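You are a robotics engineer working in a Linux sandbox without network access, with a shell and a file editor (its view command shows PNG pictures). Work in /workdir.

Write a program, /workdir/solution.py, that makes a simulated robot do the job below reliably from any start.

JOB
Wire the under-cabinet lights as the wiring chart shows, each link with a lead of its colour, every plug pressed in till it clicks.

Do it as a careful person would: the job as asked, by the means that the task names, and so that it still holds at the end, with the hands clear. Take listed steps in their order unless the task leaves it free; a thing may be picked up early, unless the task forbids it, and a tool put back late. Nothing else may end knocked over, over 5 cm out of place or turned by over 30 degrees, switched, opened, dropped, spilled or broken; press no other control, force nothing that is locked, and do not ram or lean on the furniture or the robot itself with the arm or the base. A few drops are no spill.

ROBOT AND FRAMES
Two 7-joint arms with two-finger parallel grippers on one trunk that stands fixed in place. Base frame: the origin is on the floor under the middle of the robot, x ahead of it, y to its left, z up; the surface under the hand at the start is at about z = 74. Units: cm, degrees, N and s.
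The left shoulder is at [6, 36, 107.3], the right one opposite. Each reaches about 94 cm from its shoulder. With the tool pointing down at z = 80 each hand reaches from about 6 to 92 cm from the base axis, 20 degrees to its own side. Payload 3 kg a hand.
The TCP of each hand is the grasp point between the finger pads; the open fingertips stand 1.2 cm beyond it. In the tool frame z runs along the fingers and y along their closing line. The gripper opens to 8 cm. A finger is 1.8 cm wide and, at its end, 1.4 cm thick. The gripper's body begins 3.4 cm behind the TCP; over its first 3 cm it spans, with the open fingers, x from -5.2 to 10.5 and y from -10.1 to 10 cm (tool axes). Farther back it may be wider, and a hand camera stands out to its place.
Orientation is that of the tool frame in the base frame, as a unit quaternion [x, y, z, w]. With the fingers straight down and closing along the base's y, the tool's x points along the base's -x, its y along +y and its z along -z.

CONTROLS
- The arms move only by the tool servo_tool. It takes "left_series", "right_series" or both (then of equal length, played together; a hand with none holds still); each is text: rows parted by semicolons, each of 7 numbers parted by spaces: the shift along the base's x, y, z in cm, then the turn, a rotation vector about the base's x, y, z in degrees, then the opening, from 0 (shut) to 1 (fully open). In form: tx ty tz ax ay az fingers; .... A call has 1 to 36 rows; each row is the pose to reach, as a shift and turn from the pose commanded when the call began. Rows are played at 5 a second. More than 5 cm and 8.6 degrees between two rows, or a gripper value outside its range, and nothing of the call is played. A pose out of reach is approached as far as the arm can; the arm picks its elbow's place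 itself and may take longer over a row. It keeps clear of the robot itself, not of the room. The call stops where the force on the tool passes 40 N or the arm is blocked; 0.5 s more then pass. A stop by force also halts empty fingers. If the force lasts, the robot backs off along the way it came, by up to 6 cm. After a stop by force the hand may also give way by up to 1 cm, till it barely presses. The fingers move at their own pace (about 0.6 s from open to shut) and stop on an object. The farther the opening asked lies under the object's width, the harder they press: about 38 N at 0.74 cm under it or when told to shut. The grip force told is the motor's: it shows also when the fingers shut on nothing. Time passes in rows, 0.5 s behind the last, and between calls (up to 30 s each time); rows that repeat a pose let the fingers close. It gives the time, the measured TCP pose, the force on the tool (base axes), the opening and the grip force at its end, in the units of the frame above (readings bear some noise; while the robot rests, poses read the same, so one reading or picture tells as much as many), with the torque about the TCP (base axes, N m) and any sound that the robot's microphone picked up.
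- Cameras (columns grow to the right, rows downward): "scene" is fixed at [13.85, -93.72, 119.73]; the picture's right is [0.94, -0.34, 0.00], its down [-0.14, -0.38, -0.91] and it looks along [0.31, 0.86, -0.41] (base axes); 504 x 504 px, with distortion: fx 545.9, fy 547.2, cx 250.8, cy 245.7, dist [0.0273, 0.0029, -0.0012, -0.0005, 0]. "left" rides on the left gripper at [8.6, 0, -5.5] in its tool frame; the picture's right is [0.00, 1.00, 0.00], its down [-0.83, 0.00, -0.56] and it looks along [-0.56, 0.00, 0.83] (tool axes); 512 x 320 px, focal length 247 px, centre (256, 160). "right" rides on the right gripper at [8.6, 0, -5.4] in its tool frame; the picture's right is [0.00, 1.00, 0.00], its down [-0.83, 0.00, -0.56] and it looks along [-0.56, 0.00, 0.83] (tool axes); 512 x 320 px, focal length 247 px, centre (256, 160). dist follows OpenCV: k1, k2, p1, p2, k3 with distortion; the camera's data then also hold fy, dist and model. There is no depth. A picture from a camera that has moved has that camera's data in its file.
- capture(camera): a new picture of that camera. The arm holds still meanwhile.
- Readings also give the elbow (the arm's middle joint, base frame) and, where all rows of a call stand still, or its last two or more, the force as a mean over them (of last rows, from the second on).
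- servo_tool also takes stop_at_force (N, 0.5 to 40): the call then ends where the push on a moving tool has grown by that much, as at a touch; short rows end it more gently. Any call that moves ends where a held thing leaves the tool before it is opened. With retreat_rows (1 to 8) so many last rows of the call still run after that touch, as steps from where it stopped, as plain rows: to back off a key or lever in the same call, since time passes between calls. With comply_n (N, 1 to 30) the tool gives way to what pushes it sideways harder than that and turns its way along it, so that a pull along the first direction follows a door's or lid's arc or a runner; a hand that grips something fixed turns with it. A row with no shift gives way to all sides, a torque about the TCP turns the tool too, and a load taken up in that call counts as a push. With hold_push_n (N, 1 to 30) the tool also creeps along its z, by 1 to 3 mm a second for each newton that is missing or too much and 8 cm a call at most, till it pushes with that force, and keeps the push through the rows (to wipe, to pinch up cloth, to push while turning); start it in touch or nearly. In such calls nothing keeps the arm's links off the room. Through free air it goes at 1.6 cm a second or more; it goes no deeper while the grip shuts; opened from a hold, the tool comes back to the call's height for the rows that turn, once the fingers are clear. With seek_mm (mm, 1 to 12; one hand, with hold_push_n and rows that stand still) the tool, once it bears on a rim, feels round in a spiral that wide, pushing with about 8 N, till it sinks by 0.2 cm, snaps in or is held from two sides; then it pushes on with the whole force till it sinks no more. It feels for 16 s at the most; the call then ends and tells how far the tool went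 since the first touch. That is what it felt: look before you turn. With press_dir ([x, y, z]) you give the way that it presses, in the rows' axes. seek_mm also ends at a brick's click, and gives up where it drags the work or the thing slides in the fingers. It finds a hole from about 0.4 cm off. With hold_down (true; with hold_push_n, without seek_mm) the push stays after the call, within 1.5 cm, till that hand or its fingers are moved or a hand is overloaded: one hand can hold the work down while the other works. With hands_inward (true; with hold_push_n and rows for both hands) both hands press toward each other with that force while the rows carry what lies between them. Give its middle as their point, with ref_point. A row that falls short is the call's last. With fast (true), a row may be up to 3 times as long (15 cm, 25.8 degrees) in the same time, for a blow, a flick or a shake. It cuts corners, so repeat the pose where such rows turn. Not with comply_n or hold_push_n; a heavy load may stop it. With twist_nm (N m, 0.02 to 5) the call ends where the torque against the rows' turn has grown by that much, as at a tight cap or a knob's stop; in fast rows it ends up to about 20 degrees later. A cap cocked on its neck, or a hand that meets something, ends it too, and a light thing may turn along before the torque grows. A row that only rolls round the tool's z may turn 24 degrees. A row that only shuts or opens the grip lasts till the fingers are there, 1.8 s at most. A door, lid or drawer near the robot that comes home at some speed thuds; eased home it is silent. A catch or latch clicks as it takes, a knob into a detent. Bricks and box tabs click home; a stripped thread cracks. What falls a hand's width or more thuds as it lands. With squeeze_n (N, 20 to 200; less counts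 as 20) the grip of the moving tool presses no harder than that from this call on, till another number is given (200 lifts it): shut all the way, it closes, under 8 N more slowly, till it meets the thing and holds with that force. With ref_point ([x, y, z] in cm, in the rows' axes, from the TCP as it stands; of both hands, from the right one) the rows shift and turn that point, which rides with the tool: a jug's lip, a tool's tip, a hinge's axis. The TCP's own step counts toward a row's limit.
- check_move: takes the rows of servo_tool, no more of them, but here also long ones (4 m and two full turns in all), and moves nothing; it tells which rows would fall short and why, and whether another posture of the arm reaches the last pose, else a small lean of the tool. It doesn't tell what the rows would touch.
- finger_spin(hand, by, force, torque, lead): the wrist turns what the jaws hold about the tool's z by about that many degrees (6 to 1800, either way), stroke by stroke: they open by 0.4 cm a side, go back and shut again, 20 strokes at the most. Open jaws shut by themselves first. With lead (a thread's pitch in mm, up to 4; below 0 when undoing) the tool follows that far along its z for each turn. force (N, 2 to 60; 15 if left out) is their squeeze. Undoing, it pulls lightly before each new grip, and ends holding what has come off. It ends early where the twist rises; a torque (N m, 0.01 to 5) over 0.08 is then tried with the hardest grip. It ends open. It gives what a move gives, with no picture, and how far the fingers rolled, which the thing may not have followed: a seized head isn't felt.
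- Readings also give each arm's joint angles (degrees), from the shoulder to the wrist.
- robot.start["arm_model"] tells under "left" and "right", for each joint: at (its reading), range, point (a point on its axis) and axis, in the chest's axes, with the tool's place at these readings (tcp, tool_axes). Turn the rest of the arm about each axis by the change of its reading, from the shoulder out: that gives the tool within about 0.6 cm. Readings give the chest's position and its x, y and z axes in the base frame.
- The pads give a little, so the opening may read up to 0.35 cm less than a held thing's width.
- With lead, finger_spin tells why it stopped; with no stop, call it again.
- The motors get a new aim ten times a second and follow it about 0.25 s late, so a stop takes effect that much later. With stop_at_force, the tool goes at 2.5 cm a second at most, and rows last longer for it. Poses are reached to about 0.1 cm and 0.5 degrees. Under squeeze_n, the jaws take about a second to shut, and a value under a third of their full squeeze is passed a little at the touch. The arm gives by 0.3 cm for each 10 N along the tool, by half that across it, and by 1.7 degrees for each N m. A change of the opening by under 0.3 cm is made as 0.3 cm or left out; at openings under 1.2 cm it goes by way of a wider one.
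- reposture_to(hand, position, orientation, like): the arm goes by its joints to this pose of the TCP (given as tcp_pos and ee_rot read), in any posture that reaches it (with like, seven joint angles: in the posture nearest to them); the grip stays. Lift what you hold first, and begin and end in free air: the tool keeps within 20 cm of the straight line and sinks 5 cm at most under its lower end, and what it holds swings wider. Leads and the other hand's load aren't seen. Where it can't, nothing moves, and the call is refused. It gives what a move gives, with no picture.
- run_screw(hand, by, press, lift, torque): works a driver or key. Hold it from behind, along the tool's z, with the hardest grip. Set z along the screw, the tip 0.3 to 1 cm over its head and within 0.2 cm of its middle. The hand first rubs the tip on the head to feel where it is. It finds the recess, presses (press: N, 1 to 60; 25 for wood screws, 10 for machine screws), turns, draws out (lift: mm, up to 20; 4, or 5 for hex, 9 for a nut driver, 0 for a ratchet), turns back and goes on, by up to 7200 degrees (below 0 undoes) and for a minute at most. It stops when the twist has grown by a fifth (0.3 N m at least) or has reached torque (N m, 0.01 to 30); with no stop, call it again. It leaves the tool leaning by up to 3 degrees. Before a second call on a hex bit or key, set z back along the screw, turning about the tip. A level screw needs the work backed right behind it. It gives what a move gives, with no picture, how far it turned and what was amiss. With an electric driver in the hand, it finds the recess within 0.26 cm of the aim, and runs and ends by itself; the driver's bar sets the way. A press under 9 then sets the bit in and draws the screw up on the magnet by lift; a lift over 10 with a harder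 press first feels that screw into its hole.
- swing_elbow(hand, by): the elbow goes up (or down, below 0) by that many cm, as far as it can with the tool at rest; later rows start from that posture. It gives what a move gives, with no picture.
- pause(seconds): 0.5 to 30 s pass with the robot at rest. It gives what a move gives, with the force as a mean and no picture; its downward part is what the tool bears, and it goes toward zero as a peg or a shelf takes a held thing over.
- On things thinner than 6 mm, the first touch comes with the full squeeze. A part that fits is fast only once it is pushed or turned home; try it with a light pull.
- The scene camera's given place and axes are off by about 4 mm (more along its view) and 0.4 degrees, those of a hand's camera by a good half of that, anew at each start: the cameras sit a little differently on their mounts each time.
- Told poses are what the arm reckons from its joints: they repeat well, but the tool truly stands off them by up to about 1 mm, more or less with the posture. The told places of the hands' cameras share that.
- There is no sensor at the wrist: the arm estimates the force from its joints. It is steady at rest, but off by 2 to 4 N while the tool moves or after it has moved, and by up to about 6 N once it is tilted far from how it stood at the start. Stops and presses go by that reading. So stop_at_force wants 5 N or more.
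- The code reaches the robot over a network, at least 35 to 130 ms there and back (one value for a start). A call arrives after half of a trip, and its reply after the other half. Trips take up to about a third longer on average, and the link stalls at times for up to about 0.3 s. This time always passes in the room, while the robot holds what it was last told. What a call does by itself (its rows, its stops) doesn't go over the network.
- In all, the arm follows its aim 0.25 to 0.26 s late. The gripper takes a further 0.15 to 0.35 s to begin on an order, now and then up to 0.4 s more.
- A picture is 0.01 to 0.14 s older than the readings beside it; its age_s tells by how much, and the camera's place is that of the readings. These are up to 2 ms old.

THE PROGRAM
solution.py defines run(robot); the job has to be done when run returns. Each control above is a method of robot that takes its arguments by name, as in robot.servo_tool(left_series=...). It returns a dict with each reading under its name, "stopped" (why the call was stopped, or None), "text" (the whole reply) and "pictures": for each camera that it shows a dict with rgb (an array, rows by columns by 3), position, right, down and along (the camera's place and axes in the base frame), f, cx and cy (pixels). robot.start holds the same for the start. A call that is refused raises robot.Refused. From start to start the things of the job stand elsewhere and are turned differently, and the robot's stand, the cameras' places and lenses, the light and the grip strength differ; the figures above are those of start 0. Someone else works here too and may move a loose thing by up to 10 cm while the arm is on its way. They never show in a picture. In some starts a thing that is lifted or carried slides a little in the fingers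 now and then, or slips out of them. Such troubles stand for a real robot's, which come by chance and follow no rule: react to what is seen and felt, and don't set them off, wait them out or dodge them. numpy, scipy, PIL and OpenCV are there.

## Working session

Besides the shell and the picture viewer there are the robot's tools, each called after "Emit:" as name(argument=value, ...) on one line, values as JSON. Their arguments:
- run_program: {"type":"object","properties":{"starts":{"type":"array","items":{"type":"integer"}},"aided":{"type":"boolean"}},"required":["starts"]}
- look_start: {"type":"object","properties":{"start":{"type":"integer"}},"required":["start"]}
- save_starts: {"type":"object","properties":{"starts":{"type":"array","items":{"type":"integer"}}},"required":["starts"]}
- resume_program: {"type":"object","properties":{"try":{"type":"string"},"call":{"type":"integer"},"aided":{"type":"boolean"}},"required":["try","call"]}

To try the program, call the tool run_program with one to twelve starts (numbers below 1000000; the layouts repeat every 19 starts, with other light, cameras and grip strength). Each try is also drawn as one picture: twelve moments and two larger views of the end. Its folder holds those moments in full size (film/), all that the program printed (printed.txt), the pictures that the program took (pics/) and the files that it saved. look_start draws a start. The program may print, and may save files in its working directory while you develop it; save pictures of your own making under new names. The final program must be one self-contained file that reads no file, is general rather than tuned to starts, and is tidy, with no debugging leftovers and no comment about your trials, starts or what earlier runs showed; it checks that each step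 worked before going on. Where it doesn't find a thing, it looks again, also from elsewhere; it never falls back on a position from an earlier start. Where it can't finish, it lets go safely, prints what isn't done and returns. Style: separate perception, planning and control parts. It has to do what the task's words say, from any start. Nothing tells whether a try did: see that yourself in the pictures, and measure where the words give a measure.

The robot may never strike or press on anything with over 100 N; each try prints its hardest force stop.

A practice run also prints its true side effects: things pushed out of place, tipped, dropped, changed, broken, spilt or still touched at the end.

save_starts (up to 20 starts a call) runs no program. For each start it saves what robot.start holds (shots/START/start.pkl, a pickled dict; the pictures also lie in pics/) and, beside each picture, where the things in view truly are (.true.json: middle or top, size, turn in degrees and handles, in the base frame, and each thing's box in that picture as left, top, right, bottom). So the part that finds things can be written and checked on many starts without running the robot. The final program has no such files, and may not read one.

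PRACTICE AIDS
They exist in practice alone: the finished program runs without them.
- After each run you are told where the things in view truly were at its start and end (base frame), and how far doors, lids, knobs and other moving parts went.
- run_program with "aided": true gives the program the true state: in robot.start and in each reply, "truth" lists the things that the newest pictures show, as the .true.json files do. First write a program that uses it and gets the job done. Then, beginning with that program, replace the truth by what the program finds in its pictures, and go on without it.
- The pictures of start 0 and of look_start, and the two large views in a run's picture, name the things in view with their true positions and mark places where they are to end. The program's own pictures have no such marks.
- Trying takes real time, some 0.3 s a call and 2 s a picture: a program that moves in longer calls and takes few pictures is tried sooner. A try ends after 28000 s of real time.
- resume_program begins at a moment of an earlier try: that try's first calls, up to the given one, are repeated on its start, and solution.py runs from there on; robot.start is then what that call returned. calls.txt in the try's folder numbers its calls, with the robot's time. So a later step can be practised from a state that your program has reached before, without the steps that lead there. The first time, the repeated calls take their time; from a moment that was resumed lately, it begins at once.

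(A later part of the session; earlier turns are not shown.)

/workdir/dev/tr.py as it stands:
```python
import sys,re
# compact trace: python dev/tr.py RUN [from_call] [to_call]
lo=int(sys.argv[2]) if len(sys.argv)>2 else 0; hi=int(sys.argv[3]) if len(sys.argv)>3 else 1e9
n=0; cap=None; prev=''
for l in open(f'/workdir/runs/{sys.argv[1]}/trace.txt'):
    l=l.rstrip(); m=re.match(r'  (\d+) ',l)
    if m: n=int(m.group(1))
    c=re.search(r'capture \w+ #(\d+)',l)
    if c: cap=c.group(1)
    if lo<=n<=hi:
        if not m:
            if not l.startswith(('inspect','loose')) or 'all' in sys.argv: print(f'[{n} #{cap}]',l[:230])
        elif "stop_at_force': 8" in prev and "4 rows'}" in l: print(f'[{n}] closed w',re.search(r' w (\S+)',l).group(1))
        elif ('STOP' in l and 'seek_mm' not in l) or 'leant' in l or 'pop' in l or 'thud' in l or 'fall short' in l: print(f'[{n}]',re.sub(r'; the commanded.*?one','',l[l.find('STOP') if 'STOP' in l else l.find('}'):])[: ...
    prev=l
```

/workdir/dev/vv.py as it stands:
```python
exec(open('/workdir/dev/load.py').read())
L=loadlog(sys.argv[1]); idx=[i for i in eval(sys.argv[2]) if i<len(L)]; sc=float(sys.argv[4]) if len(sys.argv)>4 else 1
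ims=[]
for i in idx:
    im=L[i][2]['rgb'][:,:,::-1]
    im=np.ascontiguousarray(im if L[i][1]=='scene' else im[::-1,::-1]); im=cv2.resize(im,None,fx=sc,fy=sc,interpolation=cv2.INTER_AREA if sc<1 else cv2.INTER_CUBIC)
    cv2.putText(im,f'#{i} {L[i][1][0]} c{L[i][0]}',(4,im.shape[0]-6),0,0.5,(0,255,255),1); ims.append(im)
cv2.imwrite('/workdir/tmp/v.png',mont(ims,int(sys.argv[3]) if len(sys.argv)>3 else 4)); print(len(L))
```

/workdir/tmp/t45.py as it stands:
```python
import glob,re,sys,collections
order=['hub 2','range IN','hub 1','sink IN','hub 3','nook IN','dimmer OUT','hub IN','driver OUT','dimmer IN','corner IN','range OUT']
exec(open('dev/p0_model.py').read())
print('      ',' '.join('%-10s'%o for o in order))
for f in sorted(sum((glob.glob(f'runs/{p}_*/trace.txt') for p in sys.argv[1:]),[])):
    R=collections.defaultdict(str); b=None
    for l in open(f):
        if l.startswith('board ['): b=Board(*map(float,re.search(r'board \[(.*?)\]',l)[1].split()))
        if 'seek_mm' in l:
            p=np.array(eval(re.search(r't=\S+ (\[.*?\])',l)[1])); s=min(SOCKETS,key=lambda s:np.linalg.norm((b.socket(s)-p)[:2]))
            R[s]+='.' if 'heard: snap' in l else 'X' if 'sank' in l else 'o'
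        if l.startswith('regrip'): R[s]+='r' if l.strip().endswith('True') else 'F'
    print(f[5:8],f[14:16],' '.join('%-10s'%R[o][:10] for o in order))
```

Emit:
run_program(starts=[98,99,103,110,95,96,97,100,101,102,104,105], aided=true)

```text
start 98: the program ran to its end; ended at 674 s after 309 calls; force stops 0; side effects: none; picture: runs/028_start98/film.png
truly, at the start (base frame, cm): black link lead middle [39.9, 33.9, 74.3]; black barrel plug middle [48.7, 33.9, 74.6], turned -105.0 degrees; black barrel plug middle [47.5, 29.6, 74.6], turned -105.0 degrees; red link lead middle [45.5, 22.8, 74.3]; red barrel plug middle [54.2, 22.7, 74.6], turned -105.0 degrees; red barrel plug middle [53.0, 18.3, 74.6], turned -105.0 degrees; white link lead middle [50.8, 8.2, 74.3]; white barrel plug middle [59.1, 10.9, 74.6], turned -87.0 degrees; white barrel plug middle [59.3, 6.4, 74.6], turned -87.0 degrees; white link lead middle [51.1, -12.1, 74.3]; white barrel plug middle [58.0, -6.8, 74.6], turned -67.0 degrees; white barrel plug middle [59.7, -10.9, 74.6], turned -67.0 degrees; white link lead middle [43.6, -24.8, 74.3]; white barrel plug middle [52.2, -23.0, 74.6], turned -93.0 degrees; white barrel plug middle [51.9, -27.5, 74.6], turned -93.0 degrees; blue link lead middle [50.3, -21.3, 74.3]
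truly, at the end (base frame, cm): black link lead middle [70.0, 24.0, 88.2]; black barrel plug middle [69.0, 21.3, 79.9], turned 70.0 degrees; black barrel plug middle [68.9, 28.5, 80.2], turned 40.0 degrees; red link lead middle [68.0, 11.8, 87.3]; red barrel plug middle [68.9, 14.6, 79.9], turned 151.0 degrees; red barrel plug middle [68.8, 6.8, 79.9], turned 71.0 degrees; white link lead middle [71.8, 8.2, 83.1]; white barrel plug middle [76.9, 8.0, 79.2], turned 111.0 degrees; white barrel plug middle [68.8, 2.6, 79.9], turned 40.0 degrees; white link lead middle [74.1, -0.7, 84.4]; white barrel plug middle [76.9, -6.0, 79.2], turned 93.0 degrees; white barrel plug middle [68.8, -1.6, 79.9], turned 30.0 degrees; white link lead middle [68.6, -9.4, 87.2]; white barrel plug middle [69.0, -5.8, 79.8], turned 141.0 degrees; white barrel plug middle [68.8, -14.2, 79.2], turned 91.0 degrees; blue link lead middle [75.0, -27.4, 81.8]

start 99: the program ran to its end; ended at 757 s after 352 calls; force stops 0; side effects: none; picture: runs/028_start99/film.png
truly, at the start (base frame, cm): black link lead middle [51.8, 34.7, 74.3]; black barrel plug middle [60.5, 35.4, 74.6], turned -100.0 degrees; black barrel plug middle [59.7, 31.0, 74.6], turned -100.0 degrees; red link lead middle [52.3, 15.1, 74.5]; red barrel plug middle [61.0, 17.2, 74.6], turned -91.0 degrees; red barrel plug middle [60.5, 12.1, 74.7], turned -94.0 degrees; white link lead middle [53.1, 10.1, 74.3]; white barrel plug middle [61.5, 7.6, 74.6], turned -121.0 degrees; white barrel plug middle [59.1, 3.8, 74.6], turned -122.0 degrees; white link lead middle [50.7, -11.6, 74.3]; white barrel plug middle [59.4, -10.5, 74.6], turned -97.0 degrees; white barrel plug middle [58.8, -14.9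, 74.6], turned -97.0 degrees; white link lead middle [44.9, -41.8, 74.3]; white barrel plug middle [50.6, -35.2, 74.6], turned -56.0 degrees; white barrel plug middle [53.1, -39.0, 74.6], turned -56.0 degrees; blue link lead middle [50.8, -25.0, 74.3]
truly, at the end (base frame, cm): black link lead middle [70.7, 20.5, 87.2]; black barrel plug middle [68.9, 23.4, 80.3], turned 140.0 degrees; black barrel plug middle [68.8, 16.3, 79.9], turned 70.0 degrees; red link lead middle [68.5, 6.4, 87.5]; red barrel plug middle [68.9, 9.6, 79.8], turned 151.0 degrees; red barrel plug middle [68.9, 1.8, 79.8], turned 92.0 degrees; white link lead middle [67.5, -14.1, 87.0]; white barrel plug middle [68.9, -10.8, 79.8], turned 150.0 degrees; white barrel plug middle [68.8, -19.2, 79.3], turned 90.0 degrees; white link lead middle [73.8, -5.8, 84.1]; white barrel plug middle [77.0, -11.0, 79.3], turned 93.0 degrees; white barrel plug middle [68.8, -6.7, 79.9], turned 30.0 degrees; white link lead middle [72.4, 3.5, 82.9]; white barrel plug middle [76.9, 3.0, 79.3], turned 83.0 degrees; white barrel plug middle [68.8, -2.5, 79.9], turned 29.0 degrees; blue link lead middle [73.9, -33.0, 85.9]

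start 103: the program ran to its end; ended at 681 s after 313 calls; force stops 0; side effects: none; picture: runs/028_start103/film.png
truly, at the start (base frame, cm): black link lead middle [31.8, 35.8, 74.3]; black barrel plug middle [40.3, 37.4, 74.6], turned -94.0 degrees; black barrel plug middle [40.0, 32.9, 74.6], turned -94.0 degrees; red link lead middle [31.7, 19.3, 74.3]; red barrel plug middle [39.7, 22.7, 74.6], turned -82.0 degrees; red barrel plug middle [40.3, 18.2, 74.6], turned -82.0 degrees; white link lead middle [30.5, 8.4, 74.3]; white barrel plug middle [37.4, 13.7, 74.6], turned -67.0 degrees; white barrel plug middle [39.2, 9.5, 74.6], turned -68.0 degrees; white link lead middle [34.1, 2.1, 74.3]; white barrel plug middle [42.8, 3.3, 74.6], turned -96.0 degrees; white barrel plug middle [42.1, -1.2, 74.6], turned -96.0 degrees; white link lead middle [38.0, -33.5, 74.3]; white barrel plug middle [43.5, -26.7, 74.6], turned -54.0 degrees; white barrel plug middle [46.1, -30.3, 74.6], turned -54.0 degrees; blue link lead middle [32.9, -16.8, 74.3]
truly, at the end (base frame, cm): black link lead middle [55.6, 29.1, 88.0]; black barrel plug middle [53.8, 26.3, 79.8], turned 70.0 degrees; black barrel plug middle [54.0, 33.5, 80.3], turned 79.0 degrees; red link lead middle [53.8, 16.7, 87.5]; red barrel plug middle [53.9, 19.7, 79.8], turned 141.0 degrees; red barrel plug middle [53.9, 11.9, 79.9], turned 89.0 degrees; white link lead middle [57.0, 13.4, 82.7]; white barrel plug middle [61.9, 13.0, 79.2], turned 81.0 degrees; white barrel plug middle [53.9, 7.6, 79.9], turned 40.0 degrees; white link lead middle [59.1, 4.3, 84.5]; white barrel plug middle [62.0, -1.0, 79.3], turned 90.0 degrees; white barrel plug middle [53.8, 3.4, 79.9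], turned 30.0 degrees; white link lead middle [53.4, -4.3, 87.1]; white barrel plug middle [53.9, -0.8, 79.8], turned 141.0 degrees; white barrel plug middle [53.9, -9.2, 79.2], turned 81.0 degrees; blue link lead middle [58.6, -24.9, 87.4]

start 110: the program ran to its end; ended at 728 s after 311 calls; force stops 0; side effects: none; picture: runs/028_start110/film.png
truly, at the start (base frame, cm): black link lead middle [37.2, 40.4, 74.3]; black barrel plug middle [45.8, 41.9, 74.6], turned -95.0 degrees; black barrel plug middle [45.4, 37.4, 74.6], turned -95.0 degrees; red link lead middle [40.7, 25.7, 74.3]; red barrel plug middle [48.7, 29.1, 74.6], turned -82.0 degrees; red barrel plug middle [49.4, 24.6, 74.6], turned -82.0 degrees; white link lead middle [45.3, 14.1, 74.3]; white barrel plug middle [53.9, 15.4, 74.6], turned -96.0 degrees; white barrel plug middle [53.4, 10.9, 74.6], turned -96.0 degrees; white link lead middle [47.0, -3.5, 74.3]; white barrel plug middle [55.4, -1.0, 74.6], turned -88.0 degrees; white barrel plug middle [55.5, -5.5, 74.6], turned -88.0 degrees; white link lead middle [42.4, -18.0, 74.3]; white barrel plug middle [50.6, -21.1, 74.6], turned -125.0 degrees; white barrel plug middle [48.0, -24.8, 74.6], turned -125.0 degrees; blue link lead middle [47.1, -11.1, 74.3]
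truly, at the end (base frame, cm): black link lead middle [64.7, 29.1, 88.3]; black barrel plug middle [63.9, 26.3, 79.8], turned 90.0 degrees; black barrel plug middle [63.9, 33.5, 80.2], turned 40.0 degrees; red link lead middle [62.9, 16.9, 87.3]; red barrel plug middle [63.9, 19.7, 79.8], turned 151.0 degrees; red barrel plug middle [63.9, 11.8, 79.8], turned 88.0 degrees; white link lead middle [67.4, 13.3, 83.5]; white barrel plug middle [71.9, 13.0, 79.3], turned 81.0 degrees; white barrel plug middle [63.9, 7.6, 79.8], turned 40.0 degrees; white link lead middle [68.7, -2.0, 83.0]; white barrel plug middle [63.9, 3.4, 79.8], turned 160.0 degrees; white barrel plug middle [72.0, -1.0, 79.3], turned 91.0 degrees; white link lead middle [63.5, -4.4, 87.3]; white barrel plug middle [63.9, -0.8, 79.8], turned 141.0 degrees; white barrel plug middle [63.8, -9.2, 79.3], turned 99.0 degrees; blue link lead middle [69.0, -22.8, 85.7]

start 95: the program ran to its end; ended at 699 s after 306 calls; force stops 0; side effects: none; picture: runs/028_start95/film.png
truly, at the start (base frame, cm): black link lead middle [31.7, 18.5, 74.3]; black barrel plug middle [37.2, 25.3, 74.6], turned -54.0 degrees; black barrel plug middle [39.8, 21.6, 74.6], turned -54.0 degrees; red link lead middle [30.0, 6.7, 74.3]; red barrel plug middle [38.6, 7.8, 74.6], turned -97.0 degrees; red barrel plug middle [38.1, 3.4, 74.6], turned -97.0 degrees; white link lead middle [31.4, -2.5, 74.3]; white barrel plug middle [39.8, -5.0, 74.6], turned -121.0 degrees; white barrel plug middle [37.5, -8.8, 74.6], turned -121.0 degrees; white link lead middle [35.5, -18.9, 74.3]; white barrel plug middle [44.0, -16.8, 74.6], turned -91.0 degrees; white barrel plug middle [43.9, -21.3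, 74.6], turned -91.0 degrees; white link lead middle [34.2, -43.2, 74.3]; white barrel plug middle [43.0, -42.8, 74.6], turned -102.0 degrees; white barrel plug middle [42.0, -47.2, 74.6], turned -102.0 degrees; blue link lead middle [38.9, -32.1, 74.3]
truly, at the end (base frame, cm): black barrel plug middle [53.9, 18.5, 80.2], turned 150.0 degrees; black barrel plug middle [54.0, 11.2, 79.9], turned 71.0 degrees; white link lead middle [59.3, -11.1, 83.7]; white barrel plug middle [53.8, -11.6, 79.9], turned -20.0 degrees; white link lead middle [55.2, -19.8, 86.9]; white barrel plug middle [53.9, -15.8, 79.8], turned 130.0 degrees; white barrel plug middle [53.9, -24.2, 79.2], turned 80.0 degrees; blue link lead middle [58.9, -39.2, 87.2]; blue barrel plug middle [61.9, -42.0, 79.2], turned 140.0 degrees; blue barrel plug middle [53.9, -38.1, 79.3], turned 30.0 degrees; leg socket middle [30.5, -71.1, 76.3], turned -90.0 degrees; leg socket middle [39.3, -71.1, 76.3], turned -90.0 degrees; leg socket middle [30.5, -82.6, 76.3], turned -90.0 degrees; leg socket middle [39.3, -82.6, 76.3], turned -90.0 degrees; toe kick clip middle [48.9, -73.0, 75.5], turned -90.0 degrees; lock pin middle [57.5, -71.6, 76.2], turned -90.0 degrees

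start 96: the program ran to its end; ended at 653 s after 302 calls; force stops 0; side effects: none; picture: runs/028_start96/film.png
truly, at the start (base frame, cm): black link lead middle [43.3, 40.5, 74.3]; black barrel plug middle [51.8, 38.2, 74.6], turned -120.0 degrees; black barrel plug middle [49.5, 34.3, 74.6], turned -120.0 degrees; red link lead middle [40.3, 23.2, 74.3]; red barrel plug middle [49.0, 22.8, 74.6], turned -108.0 degrees; red barrel plug middle [47.6, 18.5, 74.6], turned -108.0 degrees; white link lead middle [41.1, 3.6, 74.3]; white barrel plug middle [46.5, 10.5, 74.6], turned -53.0 degrees; white barrel plug middle [49.2, 6.9, 74.6], turned -53.0 degrees; white link lead middle [39.7, -4.8, 74.3]; white barrel plug middle [47.9, -2.3, 74.6], turned -85.0 degrees; white barrel plug middle [48.3, -6.8, 74.6], turned -85.0 degrees; white link lead middle [37.4, -27.5, 74.3]; white barrel plug middle [45.0, -23.3, 74.6], turned -76.0 degrees; white barrel plug middle [46.1, -27.7, 74.6], turned -76.0 degrees; blue link lead middle [30.6, -11.8, 74.3]
truly, at the end (base frame, cm): black link lead middle [59.1, 30.6, 87.7]; black barrel plug middle [58.9, 33.5, 80.2], turned 150.0 degrees; black barrel plug middle [58.9, 26.3, 79.8], turned 71.0 degrees; red link lead middle [58.7, 16.4, 87.5]; red barrel plug middle [58.9, 19.7, 79.8], turned 150.0 degrees; red barrel plug middle [58.9, 11.8, 79.8], turned 90.0 degrees; white link lead middle [64.4, 3.7, 83.8]; white barrel plug middle [66.9, -1.0, 79.2], turned 91.0 degrees; white barrel plug middle [58.9, 3.4, 79.8], turned -21.0 degrees; white link lead middle [59.4, -4.4, 87.2]; white barrel plug middle [58.9, -0.8, 79.8], turned 140.0 degrees; white barrel plug middle [58.9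, -9.2, 79.2], turned 101.0 degrees; white link lead middle [62.4, 12.6, 82.1]; white barrel plug middle [67.0, 13.0, 79.4], turned 83.0 degrees; white barrel plug middle [58.9, 7.5, 79.9], turned -20.0 degrees; blue link lead middle [63.8, -24.5, 87.3]

start 97: the program ran to its end; ended at 735 s after 318 calls; force stops 0; side effects: none; picture: runs/028_start97/film.png
truly, at the start (base frame, cm): black link lead middle [33.5, 29.3, 74.3]; black barrel plug middle [42.2, 28.7, 74.6], turned -109.0 degrees; black barrel plug middle [40.7, 24.4, 74.6], turned -109.0 degrees; red link lead middle [41.1, 11.1, 74.3]; red barrel plug middle [49.2, 14.4, 74.6], turned -83.0 degrees; red barrel plug middle [49.8, 9.9, 74.6], turned -83.0 degrees; white link lead middle [40.8, 3.3, 74.3]; white barrel plug middle [49.5, 2.9, 74.6], turned -107.0 degrees; white barrel plug middle [48.2, -1.4, 74.6], turned -107.0 degrees; white link lead middle [49.1, -6.0, 74.3]; white barrel plug middle [57.5, -3.6, 74.6], turned -89.0 degrees; white barrel plug middle [57.6, -8.1, 74.6], turned -89.0 degrees; white link lead middle [39.0, -33.4, 74.3]; white barrel plug middle [46.4, -28.6, 74.6], turned -72.0 degrees; white barrel plug middle [47.8, -32.9, 74.6], turned -72.0 degrees; blue link lead middle [36.0, -16.9, 74.3]
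truly, at the end (base frame, cm): black link lead middle [63.7, 20.9, 87.8]; black barrel plug middle [63.9, 23.5, 80.2], turned 150.0 degrees; black barrel plug middle [64.0, 16.3, 79.9], turned 110.0 degrees; red link lead middle [64.8, 5.9, 87.3]; red barrel plug middle [63.9, 9.7, 79.8], turned 150.0 degrees; red barrel plug middle [63.8, 1.8, 79.9], turned 89.0 degrees; white link lead middle [67.5, 3.5, 82.9]; white barrel plug middle [71.9, 3.0, 79.3], turned 80.0 degrees; white barrel plug middle [63.8, -2.4, 79.9], turned 39.0 degrees; white link lead middle [69.2, -6.1, 84.0]; white barrel plug middle [72.0, -11.0, 79.3], turned 90.0 degrees; white barrel plug middle [63.8, -6.6, 79.9], turned -20.0 degrees; white link lead middle [61.6, -13.6, 86.2]; white barrel plug middle [63.9, -10.8, 79.8], turned 150.0 degrees; white barrel plug middle [63.9, -19.2, 79.2], turned 92.0 degrees; blue link lead middle [69.0, -34.4, 87.2]

start 100: the program ran to its end; ended at 725 s after 318 calls; force stops 0; side effects: none; picture: runs/028_start100/film.png
truly, at the start (base frame, cm): black link lead middle [35.6, 27.0, 74.3]; black barrel plug middle [43.4, 31.1, 74.6], turned -77.0 degrees; black barrel plug middle [44.4, 26.7, 74.6], turned -77.0 degrees; red link lead middle [40.2, 11.7, 74.3]; red barrel plug middle [47.6, 16.2, 74.6], turned -74.0 degrees; red barrel plug middle [48.9, 11.8, 74.6], turned -74.0 degrees; white link lead middle [42.8, 3.8, 74.3]; white barrel plug middle [51.5, 4.5, 74.6], turned -100.0 degrees; white barrel plug middle [50.7, 0.1, 74.6], turned -100.0 degrees; white link lead middle [37.4, -10.8, 74.3]; white barrel plug middle [45.2, -6.7, 74.6], turned -77.0 degrees; white barrel plug middle [46.2, -11.1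, 74.6], turned -77.0 degrees; white link lead middle [39.1, -37.2, 74.3]; white barrel plug middle [47.8, -37.7, 74.6], turned -108.0 degrees; white barrel plug middle [46.4, -42.0, 74.6], turned -108.0 degrees; blue link lead middle [43.6, -24.2, 74.3]
truly, at the end (base frame, cm): black link lead middle [58.2, 21.0, 87.7]; black barrel plug middle [58.9, 23.5, 80.2], turned 151.0 degrees; black barrel plug middle [59.0, 16.3, 79.9], turned 100.0 degrees; red link lead middle [58.7, 5.2, 88.1]; red barrel plug middle [58.8, 1.8, 79.9], turned 70.0 degrees; red barrel plug middle [58.9, 9.7, 79.8], turned -20.0 degrees; white link lead middle [64.0, -5.6, 84.5]; white barrel plug middle [66.9, -11.0, 79.3], turned 90.0 degrees; white barrel plug middle [58.8, -6.6, 79.9], turned 29.0 degrees; white link lead middle [62.9, 3.3, 82.4]; white barrel plug middle [67.0, 3.0, 79.3], turned 80.0 degrees; white barrel plug middle [58.8, -2.4, 79.9], turned -20.0 degrees; white link lead middle [59.0, -14.6, 87.3]; white barrel plug middle [58.9, -10.8, 79.8], turned 140.0 degrees; white barrel plug middle [58.8, -19.2, 79.3], turned 99.0 degrees; blue link lead middle [63.8, -34.6, 87.3]

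start 101: the program ran to its end; ended at 731 s after 313 calls; force stops 1, the hardest at 40 N; side effects: none; picture: runs/028_start101/film.png
truly, at the start (base frame, cm): black link lead middle [27.3, 38.7, 74.3]; black barrel plug middle [34.5, 43.6, 74.6], turned -70.0 degrees; black barrel plug middle [36.0, 39.5, 74.6], turned -70.0 degrees; red link lead middle [38.3, 35.9, 74.3]; red barrel plug middle [46.6, 38.8, 74.6], turned -85.0 degrees; red barrel plug middle [46.7, 34.3, 74.6], turned -86.0 degrees; white link lead middle [36.8, 23.6, 74.3]; white barrel plug middle [45.4, 24.7, 74.6], turned -97.0 degrees; white barrel plug middle [44.9, 20.3, 74.6], turned -97.0 degrees; white link lead middle [39.2, 7.4, 74.3]; white barrel plug middle [47.6, 9.5, 74.6], turned -90.0 degrees; white barrel plug middle [47.6, 5.0, 74.6], turned -90.0 degrees; white link lead middle [34.1, -28.5, 74.3]; white barrel plug middle [39.9, -22.0, 74.6], turned -57.0 degrees; white barrel plug middle [42.4, -25.7, 74.6], turned -57.0 degrees; blue link lead middle [34.4, -2.5, 74.3]
truly, at the end (base frame, cm): black link lead middle [56.2, 34.6, 87.8]; black barrel plug middle [53.9, 31.3, 79.8], turned 136.0 degrees; black barrel plug middle [53.9, 38.5, 80.3], turned 99.0 degrees; red link lead middle [53.3, 21.7, 87.3]; red barrel plug middle [53.9, 24.7, 79.8], turned 150.0 degrees; red barrel plug middle [53.9, 16.8, 79.8], turned 79.0 degrees; white link lead middle [57.3, 18.5, 83.1]; white barrel plug middle [61.9, 18.0, 79.3], turned 80.0 degrees; white barrel plug middle [53.8, 12.5, 79.9], turned 40.0 degrees; white link lead middle [59.4, 9.5, 84.2]; white barrel plug middle [62.0, 4.0, 79.3], turned 89.0 degrees; white barrel plug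 middle [53.8, 8.4, 79.9], turned 40.0 degrees; white link lead middle [54.2, 0.4, 87.2]; white barrel plug middle [53.9, 4.1, 79.8], turned 141.0 degrees; white barrel plug middle [53.8, -4.2, 79.3], turned 101.0 degrees; blue link lead middle [58.3, -20.2, 87.4]

start 102: the program ran to its end; ended at 703 s after 313 calls; force stops 0; side effects: none; picture: runs/028_start102/film.png
truly, at the start (base frame, cm): black link lead middle [40.3, 30.7, 74.3]; black barrel plug middle [47.4, 35.8, 74.6], turned -69.0 degrees; black barrel plug middle [49.0, 31.6, 74.6], turned -69.0 degrees; red link lead middle [47.8, 27.5, 74.3]; red barrel plug middle [56.4, 29.8, 74.6], turned -95.0 degrees; red barrel plug middle [56.0, 25.3, 74.6], turned -95.0 degrees; white link lead middle [43.1, 13.6, 74.3]; white barrel plug middle [51.8, 12.4, 74.6], turned -112.0 degrees; white barrel plug middle [50.0, 8.3, 74.6], turned -112.0 degrees; white link lead middle [48.3, -0.8, 74.3]; white barrel plug middle [55.8, 3.7, 74.6], turned -74.0 degrees; white barrel plug middle [57.1, -0.7, 74.6], turned -74.0 degrees; white link lead middle [45.3, -27.2, 74.3]; white barrel plug middle [53.5, -24.1, 74.6], turned -84.0 degrees; white barrel plug middle [53.9, -28.6, 74.6], turned -84.0 degrees; blue link lead middle [44.3, -14.4, 74.3]
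truly, at the end (base frame, cm): black link lead middle [63.8, 30.7, 87.7]; black barrel plug middle [63.9, 33.5, 80.2], turned 151.0 degrees; black barrel plug middle [63.9, 26.3, 79.8], turned 71.0 degrees; red link lead middle [62.7, 16.4, 87.2]; red barrel plug middle [63.9, 19.7, 79.8], turned 151.0 degrees; red barrel plug middle [63.8, 11.8, 79.9], turned 69.0 degrees; white link lead middle [67.4, 13.3, 83.3]; white barrel plug middle [71.9, 13.0, 79.2], turned 80.0 degrees; white barrel plug middle [63.9, 7.5, 79.9], turned 39.0 degrees; white link lead middle [69.0, -1.7, 82.6]; white barrel plug middle [63.9, 3.4, 79.8], turned 160.0 degrees; white barrel plug middle [72.0, -1.0, 79.3], turned 90.0 degrees; white link lead middle [64.0, -4.5, 87.2]; white barrel plug middle [63.9, -0.8, 79.8], turned 140.0 degrees; white barrel plug middle [63.9, -9.2, 79.2], turned 92.0 degrees; blue link lead middle [69.7, -22.6, 85.0]

start 104: the program ran to its end; ended at 1551 s after 754 calls; force stops 0; side effects: none; picture: runs/028_start104/film.png
truly, at the start (base frame, cm): black link lead middle [34.9, 44.7, 74.3]; black barrel plug middle [43.6, 44.1, 74.6], turned -109.0 degrees; black barrel plug middle [42.1, 39.8, 74.6], turned -109.0 degrees; red link lead middle [30.9, 25.2, 74.3]; red barrel plug middle [39.6, 25.1, 74.6], turned -105.0 degrees; red barrel plug middle [38.4, 20.8, 74.6], turned -105.0 degrees; white link lead middle [37.7, 11.7, 74.3]; white barrel plug middle [45.3, 16.0, 74.6], turned -75.0 degrees; white barrel plug middle [46.4, 11.7, 74.6], turned -75.0 degrees; white link lead middle [32.2, 0.6, 74.3]; white barrel plug middle [39.4, 5.6, 74.6], turned -70.0 degrees; white barrel plug middle [40.9, 1.4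, 74.6], turned -70.0 degrees; white link lead middle [26.6, -31.2, 74.3]; white barrel plug middle [32.8, -25.1, 74.6], turned -60.0 degrees; white barrel plug middle [35.1, -28.9, 74.6], turned -60.0 degrees; blue link lead middle [34.5, -17.5, 74.3]
truly, at the end (base frame, cm): black link lead middle [53.2, 30.7, 87.7]; black barrel plug middle [53.9, 33.5, 80.2], turned 160.0 degrees; black barrel plug middle [53.8, 26.2, 79.9], turned 70.0 degrees; red link lead middle [54.8, 14.3, 87.9]; red barrel plug middle [53.9, 11.9, 80.3], turned 98.0 degrees; red barrel plug middle [53.9, 19.6, 79.8], turned 50.0 degrees; white link lead middle [59.1, 4.2, 84.7]; white barrel plug middle [61.9, -1.0, 79.2], turned 92.0 degrees; white barrel plug middle [53.9, 3.4, 79.9], turned 40.0 degrees; white link lead middle [49.4, 12.3, 78.0]; white barrel plug middle [41.4, 8.5, 74.6], turned 4.0 degrees; white barrel plug middle [53.9, 7.6, 79.8], turned -2.0 degrees; white link lead middle [26.6, -31.2, 74.3]; white barrel plug middle [32.8, -25.1, 74.6], turned -60.0 degrees; white barrel plug middle [35.1, -28.9, 74.6], turned -60.0 degrees; blue link lead middle [58.3, -25.2, 87.4]
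Not done: the white link between hub 1 and sink IN.
Not done: the white link between hub 3 and nook IN.

start 105: the program ran to its end; ended at 905 s after 413 calls; force stops 0; side effects: none; picture: runs/028_start105/film.png
truly, at the start (base frame, cm): black link lead middle [41.7, 26.3, 74.5]; black barrel plug middle [48.3, 32.2, 74.6], turned -62.0 degrees; black barrel plug middle [49.9, 28.6, 74.6], turned -60.0 degrees; red link lead middle [43.5, 21.0, 74.4]; red barrel plug middle [52.1, 21.8, 74.6], turned -100.0 degrees; red barrel plug middle [51.5, 17.2, 74.6], turned -100.0 degrees; white link lead middle [50.5, -0.6, 74.3]; white barrel plug middle [57.3, 4.9, 74.6], turned -65.0 degrees; white barrel plug middle [59.2, 0.8, 74.6], turned -65.0 degrees; white link lead middle [53.0, -8.8, 75.0]; white barrel plug middle [61.5, -7.0, 74.6], turned -95.0 degrees; white barrel plug middle [61.0, -11.4, 74.6], turned -95.0 degrees; white link lead middle [53.1, -23.7, 74.3]; white barrel plug middle [61.3, -26.7, 74.6], turned -125.0 degrees; white barrel plug middle [58.7, -30.4, 74.6], turned -125.0 degrees; blue link lead middle [44.3, -11.3, 74.3]
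truly, at the end (base frame, cm): black link lead middle [70.8, 24.0, 87.8]; black barrel plug middle [68.9, 21.3, 79.8], turned 91.0 degrees; black barrel plug middle [68.9, 28.5, 80.2], turned 9.0 degrees; red link lead middle [67.8, 12.1, 87.2]; red barrel plug middle [68.9, 14.7, 79.8], turned 150.0 degrees; red barrel plug middle [68.8, 6.8, 79.9], turned 79.0 degrees; white link lead middle [75.1, -5.3, 81.4]; white barrel plug middle [68.8, -1.6, 79.8], turned 160.0 degrees; white barrel plug middle [77.0, -5.9, 79.5], turned 90.0 degrees; white link lead middle [66.2, -8.6, 85.9]; white barrel plug middle [68.9, -5.9, 79.9], turned 150.0 degrees; white barrel plug middle [68.9, -14.2, 79.2], turned 104.0 degrees; white link lead middle [72.8, 8.5, 82.5]; white barrel plug middle [77.0, 8.0, 79.3], turned 80.0 degrees; white barrel plug middle [68.8, 2.6, 79.9], turned 30.0 degrees; blue link lead middle [73.7, -29.6, 87.3]
```

```bash
cd /workdir && ls runs | grep ^028 && python tmp/t45.py 028 && python tmp/t46.py "sink IN" 028
```

```text
028_start100
028_start101
028_start102
028_start103
028_start104
028_start105
028_start110
028_start95
028_start96
028_start97
028_start98
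028_start99
       hub 2      range IN   hub 1      sink IN    hub 3      nook IN    dimmer OUT hub IN     driver OUT dimmer IN  corner IN  range OUT 
028 10 .          .          .          Xr         .          or         .          Xr         .          .          .          .         
028 10 Xr         .          .          .          .          .          .          .          .          .          .          .         
028 10 .          Xr         .          .          .          .          .          .          .          .          .          .         
028 10 .          .          .          .          .          .          .          .          .          .          .          .         
028 10 .          .          .......... oo                               .          Xr         .          .          .          .         
028 10 .          XFFF.      .          Xr         .          .          .          .          .          .          .          .         
028 11 .          or         .          .          .          .          Xr         .          .          .          .          .         
028 95 .          .          .          .          .          or         .          .          .          .          .          .         
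028 96 .          .          .          .          .          .          .          .          .          .          .          .         
028 97 .          Xr         .          .          .          .          .          Xr         Xr         .          Xr         .         
028 98 .          .          .          .          .          .          .          .          .          .          .          .         
028 99 .          .          .          .          .          Xr         .          .          Xr         X.         .          .         
```

View /workdir/tmp/v.png

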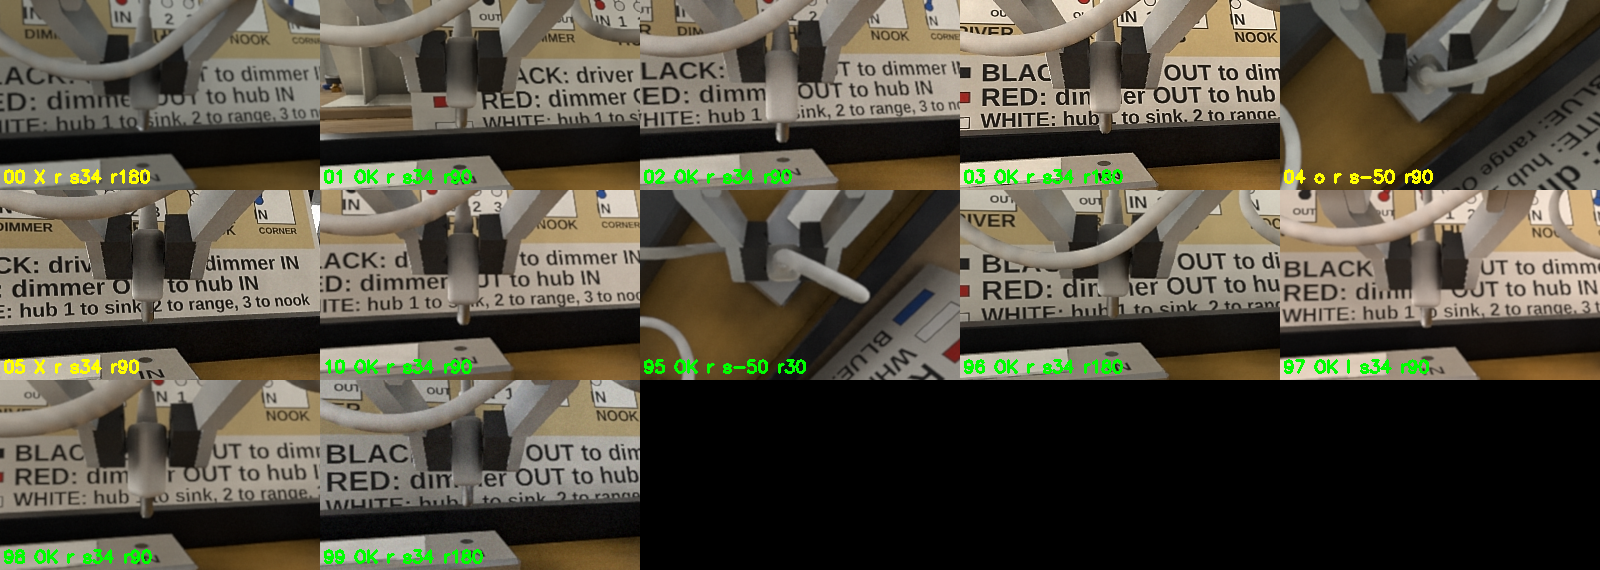

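```bash
cd /workdir && python dev/tr.py 028_start104 70 760 | grep -v -E "truth|near|hover|closed" | cut -c1-185
```

```text
[70 #18] ===== ('white', 'hub 1', 'sink IN') 0
[73 #18] transfer right 2.69 slant -58 offset -0.93 droll 0 grasp z [ 0.5   0.18 -0.85] end z [ 0.55 -0.65 -0.53] 65 goal y [-0.77 -0.64  0.  ]
[83 #20] seek 0.0 [-0.03  0.02 -2.56] turned 2.3 w 1.21 True True
[86 #20] ===== ('white', 'hub 1', 'sink IN') 0
[96 #24] free [([-2.5, -3.5, 1.4], [-0.61, 0.5, -0.61], 53, 0.99), ([-0.0, 5.0, 9.1], [0.3, 0.12, -0.95], -19, 0.55)]
[99 #24] transfer right 6.57 slant -50 offset -0.93 droll 90 grasp z [ 0.12  0.27 -0.96] end z [ 0.59 -0.49 -0.64] 4 goal y [-0.77  0.64  0.  ]
[108 #26] seek 0.0 [-0.01 -0.67 -1.5 ] turned 0.6 w 1.7 False False
[111 #26] seek -0.7 [-0.05  0.84 -1.8 ] turned 1.1 w 1.22 True False
[117 #26] SETBACK the plug has slipped in the fingers
[118 #27] ===== ('white', 'hub 1', 'sink IN') 1
[128 #31] free [([-1.3, -3.3, 1.5], [-0.53, 0.63, -0.57], 14, 0.99), ([12.7, 2.1, 3.7], [-0.65, -0.04, 0.76], -4, 0.51), ([2.3, 1.7, 9.7], [-0.68, -0.09, 0.73], -9, 0.51)]
[128 #31] RESEAT [-0.77 -0.64  0.  ]
[131 #31] transfer right 1.74 slant 42 offset 0.93 droll 180 grasp z [ 0.43 -0.51 -0.74] end z [ 0.33 -0.58 -0.74] 62 goal y [-0.87 -0.5   0.  ]
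[136] } t=331/594 [53.28, 8.22, 82.62] w 1.22 F [0.2, 0.8, -1.0] q [-73, -79, 110, 96, 35, 57, 86]  heard: pop
[139 #32] seek 0.0 [ 0.13 -0.05 -2.62] turned 1.2 w 1.22 True True
[159 #38] ===== ('white', 'hub 1', 'sink IN') 2
[170 #42] free [([-1.3, -2.8, 0.9], [0.36, -0.93, 0.11], 4, 0.99)]
[170 #42] RESEAT [-0.87 -0.5   0.  ]
[173 #42] transfer right 2.55 slant 42 offset 0.55 droll 150 grasp z [ 0.58 -0.33 -0.74] end z [ 0.51 -0.43 -0.74] 68 goal y [-0.94 -0.34  0.  ]
[178] } t=414/699 [53.36, 7.87, 82.55] w 1.67 F [-0.3, -0.5, -0.4] q [-72, -70, 117, 109, 29, 34, 73]  heard: pop
[181 #43] seek 0.0 [ 0.02  0.1  -2.69] turned 1.0 w 1.65 True True
[201 #49] ===== ('white', 'hub 1', 'sink IN') 3
[212 #53] free [([-1.2, -1.0, 0.7], [0.37, -0.93, 0.01], 7, 0.99), ([-0.3, 4.1, 8.9], [0.23, -0.04, -0.97], 21, 0.56)]
[212 #53] RESEAT [-0.94 -0.34  0.  ]
[215 #53] transfer right 3.45 slant 50 offset 0.93 droll 90 grasp z [ 0.76  0.07 -0.64] end z [ 0.77  0.   -0.64] 57 goal y [-1.  0.  0.]
[220] } t=497/796 [52.98, 7.51, 82.47] w 1.24 F [0.2, -0.1, -0.6] q [-78, -60, 124, 125, 1, -11, 70]  heard: pop
[223 #54] seek 0.0 [-0.02  0.07 -2.96] turned 1.8 w 1.22 True True
[243 #60] ===== ('white', 'hub 1', 'sink IN') 4
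[254 #64] free [([-1.4, -2.0, 0.7], [0.41, -0.91, 0.03], 19, 0.99)]
[254 #64] RESEAT [-1.  0.  0.]
[257 #64] transfer right 2.98 slant 50 offset 0.93 droll 90 grasp z [ 0.74 -0.2  -0.64] end z [ 0.77  0.   -0.64] 56 goal y [-1.  0.  0.]
[262] } t=569/892 [53.05, 7.81, 82.59] w 1.24 F [1.0, 0.4, 0.6] q [-70, -69, 119, 118, 17, 14, 74]  heard: pop
[265 #65] seek 0.0 [ 0.    0.04 -2.69] turned 1.5 w 1.22 True True
[285 #71] ===== ('white', 'hub 1', 'sink IN') 5
[296 #75] free [([-2.2, -3.5, 0.7], [0.38, -0.92, 0.05], 0, 0.99)]
[296 #75] RESEAT [-1.  0.  0.]
[299 #75] transfer right 4.29 slant 50 offset 0.93 droll 90 grasp z [ 0.77  0.   -0.64] end z [ 0.77  0.   -0.64] 54 goal y [-1.  0.  0.]
[304] } t=641/984 [52.88, 7.63, 82.46] w 1.22 F [0.0, 0.0, 0.0] q [-74, -64, 126, 122, 28, -5, 52]  heard: pop
[307 #76] seek 0.0 [-0.04  0.02 -2.85] turned 1.6 w 1.22 True True
[327 #82] ===== ('red', 'dimmer OUT', 'hub IN') 0
[346 #86] transfer right 4.27 slant -58 offset -0.93 droll 0 grasp z [ 0.51 -0.13 -0.85] end z [ 0.65 -0.55 -0.53] 31 goal y [-0.64 -0.77  0.  ]
[356 #88] seek 0.0 [ 0.03  0.11 -2.44] turned 2.3 w 1.21 True True
[359 #88] ===== ('red', 'dimmer OUT', 'hub IN') 0
[369 #92] free [([-1.7, 8.6, 1.7], [-0.45, 0.46, -0.77], 41, 0.99)]
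[372 #92] transfer right 0.95 slant 42 offset 0.93 droll 90 grasp z [ 0.23  0.3  -0.93] end z [ 0.67  0.   -0.74] 62 goal y [-1.  0.  0.]
[381 #94] seek 0.0 [ 0.    0.   -2.51] turned 2.0 w 1.22 True False
[385] STOP stopped in row 16 (right hand): the force on the tool changed by as much as was asked; the commanded pose now lies on the row's line, as far along as the tool got he
[385 #94] regrip 0.15 [ 0.11  0.02 -2.  ] [-0.07, -0.22, 0.13] True
[388 #94] ===== ('black', 'driver OUT', 'dimmer IN') 0
[391 #94] transfer left 4.17 slant -58 offset -0.93 droll 180 grasp z [ 0.51 -0.14 -0.85] end z [ 0.29  0.8  -0.53] 7 goal y [-0.94  0.34  0.  ]
[400 #96] seek 0.0 [-0.05  0.11 -2.69] turned 1.2 w 1.22 True True
[403 #96] ===== ('black', 'driver OUT', 'dimmer IN') 0
[413 #100] free [([-3.6, 31.9, 1.8], [-0.35, -0.54, -0.76], 25, 0.96)]
[416 #100] transfer left 2.16 slant 42 offset 0.93 droll 180 grasp z [ 0.31 -0.31 -0.9 ] end z [ 0.63 -0.23 -0.74] 22 goal y [-0.34 -0.94  0.  ]
[425 #102] seek 0.0 [-0.19 -0.02 -2.53] turned 3.3 w 1.22 True True
[428 #102] ===== ('blue', 'corner IN', 'range OUT') 0
[430 #102] transfer left 2.11 slant 46 offset 0.93 droll 180 grasp z [ 0.69  0.02 -0.72] end z [ 0.36 -0.62 -0.69] 63 goal y [-0.87 -0.5   0.  ]
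[440 #104] seek 0.0 [-0.01  0.   -2.65] turned 1.4 w 1.22 True True
[443 #104] ===== ('blue', 'corner IN', 'range OUT') 0
[454 #108] free [([-3.1, -34.1, 1.3], [-0.59, 0.51, -0.62], -26, 0.96)]
[457 #108] transfer right 1.9 slant 50 offset 0.93 droll 180 grasp z [ 0.16  0.31 -0.94] end z [ 0.49  0.59 -0.64] 16 goal y [ 0.77 -0.64  0.  ]
[466 #110] seek 0.0 [ 0.15 -0.02 -2.73] turned 2.1 w 1.22 True True
[469 #110] ===== ('white', 'hub 1', 'sink IN') 6
[479 #114] free [([-3.7, -2.2, 0.8], [0.28, -0.96, -0.01], 0, 0.99)]
[479 #114] RESEAT [-1.  0.  0.]
[482 #114] transfer right 3.66 slant 42 offset 0.93 droll 90 grasp z [ 0.67  0.   -0.74] end z [ 0.67  0.   -0.74] 84 goal y [-1.  0.  0.]
[487] } t=1038/1559 [52.99, 7.51, 82.45] w 1.22 F [0.2, 0.9, -1.3] q [-80, -56, 130, 122, 24, -1, 47]  heard: pop
[490 #115] seek 0.0 [ 0.04 -0.04 -2.77] turned 1.8 w 1.22 True True
[510 #121] ===== ('white', 'hub 1', 'sink IN') 7
[521 #125] free [([-4.0, -0.3, 0.7], [0.79, -0.6, 0.05], -11, 0.99), ([1.1, 5.1, 7.5], [-0.23, -0.43, 0.87], -11, 0.67), ([8.0, -7.7, 9.9], [-0.93, -0.36, 0.01], -83, 0.61)]
[532 #129] free [([-3.9, -0.3, 0.5], [0.81, -0.59, 0.02], 3, 0.99), ([3.5, 2.1, 9.7], [-0.34, 0.09, 0.93], -13, 0.62)]
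[532 #129] RESEAT [-1.  0.  0.]
[535 #129] transfer right 6.63 slant -72 offset -0.93 droll 90 grasp z [ 0.95  0.   -0.31] end z [ 0.95  0.   -0.31] 81 goal y [-1.  0.  0.]
[540] } t=1141/1686 [52.92, 7.49, 82.46] w 1.22 F [-0.3, 0.0, 0.5] q [42, 38, 12, 118, -120, 64, -27]  heard: pop
[543 #130] seek 0.0 [ 0.01 -0.04 -2.78] turned 1.3 w 1.22 True True
[563 #136] ===== ('white', 'hub 1', 'sink IN') 8
[574 #140] free [([-6.8, 1.6, 0.7], [0.47, -0.88, 0.04], -20, 0.99), ([2.9, 5.4, 4.4], [0.61, -0.77, -0.18], 53, 0.52)]
[585 #144] free [([-6.9, 1.7, 0.7], [0.48, -0.87, 0.04], -36, 0.99), ([9.3, 16.6, 12.5], [-0.27, 0.94, 0.21], -100, 0.7), ([2.0, 6.7, 4.3], [-0.43, 0.83, -0.36], -16, 0.59)]
[589 #144] transfer left 7.64 slant 34 offset 0.93 droll 90 grasp z [-0.3   0.88 -0.37] end z [ 0.1  -0.55 -0.83] 53 goal y [ 0.17 -0.98  0.  ]
[591 #145] SETBACK the plug is no longer where it was
[592 #146] ===== ('white', 'hub 1', 'sink IN') 9
[603 #150] free [([-6.9, 1.5, 0.8], [0.48, -0.87, 0.03], -6, 0.99), ([1.9, 6.7, 4.6], [-0.39, 0.9, -0.2], -39, 0.62), ([1.0, 5.3, 7.3], [-0.35, -0.18, 0.92], 28, 0.54)]
[614 #154] free [([-7.0, 1.5, 0.9], [0.49, -0.87, 0.02], 29, 0.99), ([19.0, 17.5, 8.5], [0.26, 0.94, -0.21], 38, 0.57), ([2.7, 5.3, 4.5], [0.57, -0.81, -0.16], 35, 0.52)]
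[614 #154] RESEAT [-1.  0.  0.]
[618 #154] transfer right 7.27 slant -72 offset -0.93 droll 90 grasp z [ 0.92 -0.25 -0.31] end z [ 0.95  0.   -0.31] 89 goal y [-1.  0.  0.]
[623] } t=1299/1873 [52.92, 7.81, 82.5] w 1.22 F [-1.7, 0.8, -0.9] q [42, 42, 16, 111, -104, 73, -32]  heard: pop
[626 #155] seek 0.0 [-0.09  0.01 -2.78] turned 1.3 w 1.21 True True
[646 #161] ===== ('white', 'hub 1', 'sink IN') 10
[657 #165] free [([-8.4, 2.7, 0.6], [0.15, -0.99, 0.04], -5, 0.99), ([3.1, 1.8, 7.5], [-0.51, -0.04, 0.86], -3, 0.64), ([13.0, 1.8, 4.1], [-0.69, -0.02, 0.73], -7, 0.62)]
[668 #169] free [([-8.4, 2.7, 0.8], [0.16, -0.98, 0.07], 22, 0.99), ([1.5, -4.6, 11.0], [-0.03, -0.17, -0.99], 34, 0.6)]
[668 #169] RESEAT [-1.  0.  0.]
[671 #169] transfer right 5.76 slant -72 offset -0.93 droll 90 grasp z [ 0.95  0.   -0.31] end z [ 0.94 -0.17 -0.31] 86 goal y [-0.98  0.17  0.  ]
[676] } t=1401/1994 [52.91, 7.58, 82.44] w 1.21 F [1.1, 0.7, -0.5] q [40, 38, 14, 118, -120, 64, -28]  heard: pop
[679 #170] seek 0.0 [-0.05  0.07 -2.9 ] turned 1.1 w 1.21 True True
[699 #176] ===== ('white', 'hub 1', 'sink IN') 11
[710 #180] free [([-7.2, 2.7, 0.6], [0.25, -0.97, 0.04], -12, 0.99)]
[721 #184] free [([-7.2, 2.7, 0.7], [0.26, -0.97, 0.03], -16, 0.99), ([10.4, 17.1, 12.1], [-0.45, 0.09, 0.89], 6, 0.57), ([3.2, -2.1, 11.0], [-0.08, 0.32, 0.94], 103, 0.51)]
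[721 #184] RESEAT [-0.98  0.17  0.  ]
[724 #184] transfer right 6.46 slant -72 offset -0.93 droll 90 grasp z [ 0.95  0.08 -0.31] end z [ 0.95  0.   -0.31] 74 goal y [-1.  0.  0.]
[729] } t=1501/2107 [52.97, 7.49, 82.49] w 1.21 F [-0.3, -0.9, 0.7] q [50, 36, 2, 119, -124, 57, -22]  heard: pop
[732 #185] seek 0.0 [-0.06  0.   -2.81] turned 2.0 w 1.21 True True
```

```bash
cd /workdir && python dev/vv.py 028_start104 "[22,25,26,29,32,40,42,43,53,54,140,165]" 3 1.0; python dev/tr.py 028_start104 376 392 | cut -c1-170; grep -E "^  38[0-7] " runs/028_start104/trace.txt | cut -c1-330
```

```text
192
[376 #93]     near [48.3, 14.4, 75.9] yaw 76.0 tilt 41 in tool [-0.21 -0.07  1.01]
[377 #93]     near [48.3, 14.5, 75.9] yaw 72.0 tilt 41 in tool [-0.17  0.02  1.05]
[378 #93]     near [48.2, 14.5, 77.9] yaw 72.0 tilt 41 in tool [-0.12 -0.03  1.03]
[379 #93]     near [53.8, 11.7, 82.5] yaw 89.0 tilt 2 in tool [-0.13 -0.04  1.09]
[380 #94]     near [53.8, 11.7, 82.6] yaw 89.0 tilt 2 in tool [-0.2  -0.04  1.02]
[381 #94]     near [53.9, 11.8, 80.1] yaw 89.0 tilt 1 in tool [-0.24  0.06  1.09]
[381 #94]     near [53.9, 7.6, 79.8] yaw -1.0 tilt 1 in tool [-0.06 -4.15  1.31]
[381 #94] seek 0.0 [ 0.    0.   -2.51] turned 2.0 w 1.22 True False
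[382 #94]     near [53.8, 11.7, 80.1] yaw 89.0 tilt 3 in tool [-0.16 -0.04  1.01]
[382 #94]     near [53.9, 7.6, 79.8] yaw -1.0 tilt 1 in tool [-0.05 -4.14  1.31]
[383 #94]     near [53.8, 11.7, 80.1] yaw 89.0 tilt 3 in tool [ 0.2  -0.05  1.18]
[383 #94]     near [53.9, 7.6, 79.8] yaw -1.0 tilt 1 in tool [ 0.32 -4.15  1.5 ]
[384 #94]     near [53.8, 11.8, 80.1] yaw 90.0 tilt 2 in tool [0.21 0.05 1.19]
[384 #94]     near [53.9, 7.6, 79.8] yaw -1.0 tilt 1 in tool [ 0.32 -4.15  1.51]
[385] STOP stopped in row 16 (right hand): the force on the tool changed by as much as was asked; the commanded pose now lies on the row's line, as far along as the tool 
[385 #94]     near [53.8, 11.8, 80.2] yaw 90.0 tilt 4 in tool [0.17 0.04 1.24]
[385 #94]     near [53.9, 7.6, 79.8] yaw -1.0 tilt 1 in tool [ 0.35 -4.16  1.63]
[385 #94] regrip 0.15 [ 0.11  0.02 -2.  ] [-0.07, -0.22, 0.13] True
[386 #94]     near [53.8, 11.8, 80.2] yaw 90.0 tilt 3 in tool [0.16 0.04 1.24]
[386 #94]     near [53.9, 7.6, 79.8] yaw -1.0 tilt 1 in tool [ 0.35 -4.16  1.63]
[388 #94] ===== ('black', 'driver OUT', 'dimmer IN') 0
[391 #94] transfer left 4.17 slant -58 offset -0.93 droll 180 grasp z [ 0.51 -0.14 -0.85] end z [ 0.29  0.8  -0.53] 7 goal y [-0.94  0.34  0.  ]
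  380 capture right #94
  381 servo_tool {'right_series': '3 rows', 'hold_push_n': 25, 'seek_mm': 6, 'press_dir': [0, 0, -1]} t=790/1191 [52.97, 11.75, 80.71] w 1.22 F [-1.0, -1.0, 1.8] q [-70, -76, 121, 109, 65, 13, 25] STOP stopped in row 3 (right hand): it sank and bears again, or is held from two sides; the commanded pose is now the measured one th
  382 servo_tool {'right_series': '4 rows'} t=791/1194 [52.98, 11.74, 80.71] w 2.23 F [-0.4, 0.1, 1.1] q [-70, -76, 121, 109, 65, 13, 26] 
  383 servo_tool {'right_series': '2 rows'} t=792/1196 [53.15, 11.76, 81.11] w 2.23 F [-1.1, -1.1, 0.5] q [-70, -75, 121, 109, 64, 16, 24] 
  384 servo_tool {'right_series': '4 rows'} t=794/1198 [53.15, 11.76, 81.12] w 1.22 F [-1.3, -0.9, 0.6] q [-70, -75, 121, 109, 64, 15, 24] 
  385 servo_tool {'right_series': '28 rows', 'stop_at_force': 34} t=798/1205 [53.08, 11.77, 81.22] w 1.22 F [-1.4, -1.6, 5.7] q [-70, -75, 120, 109, 64, 15, 25] STOP stopped in row 16 (right hand): the force on the tool changed by as much as was asked; the commanded pose now lies on the row's line, as far along as the tool got h
  386 servo_tool {'right_series': '4 rows'} t=800/1207 [53.08, 11.77, 81.22] w 2.23 F [-0.2, -1.0, 0.8] q [-70, -75, 120, 109, 64, 15, 25] 
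  387 servo_tool {'right_series': '5 rows', 'stop_at_force': 12} t=803/1210 [47.67, 11.81, 83.36] w 2.23 F [1.7, -0.4, 0.2] q [-60, -72, 118, 117, 63, 18, 28] 
```

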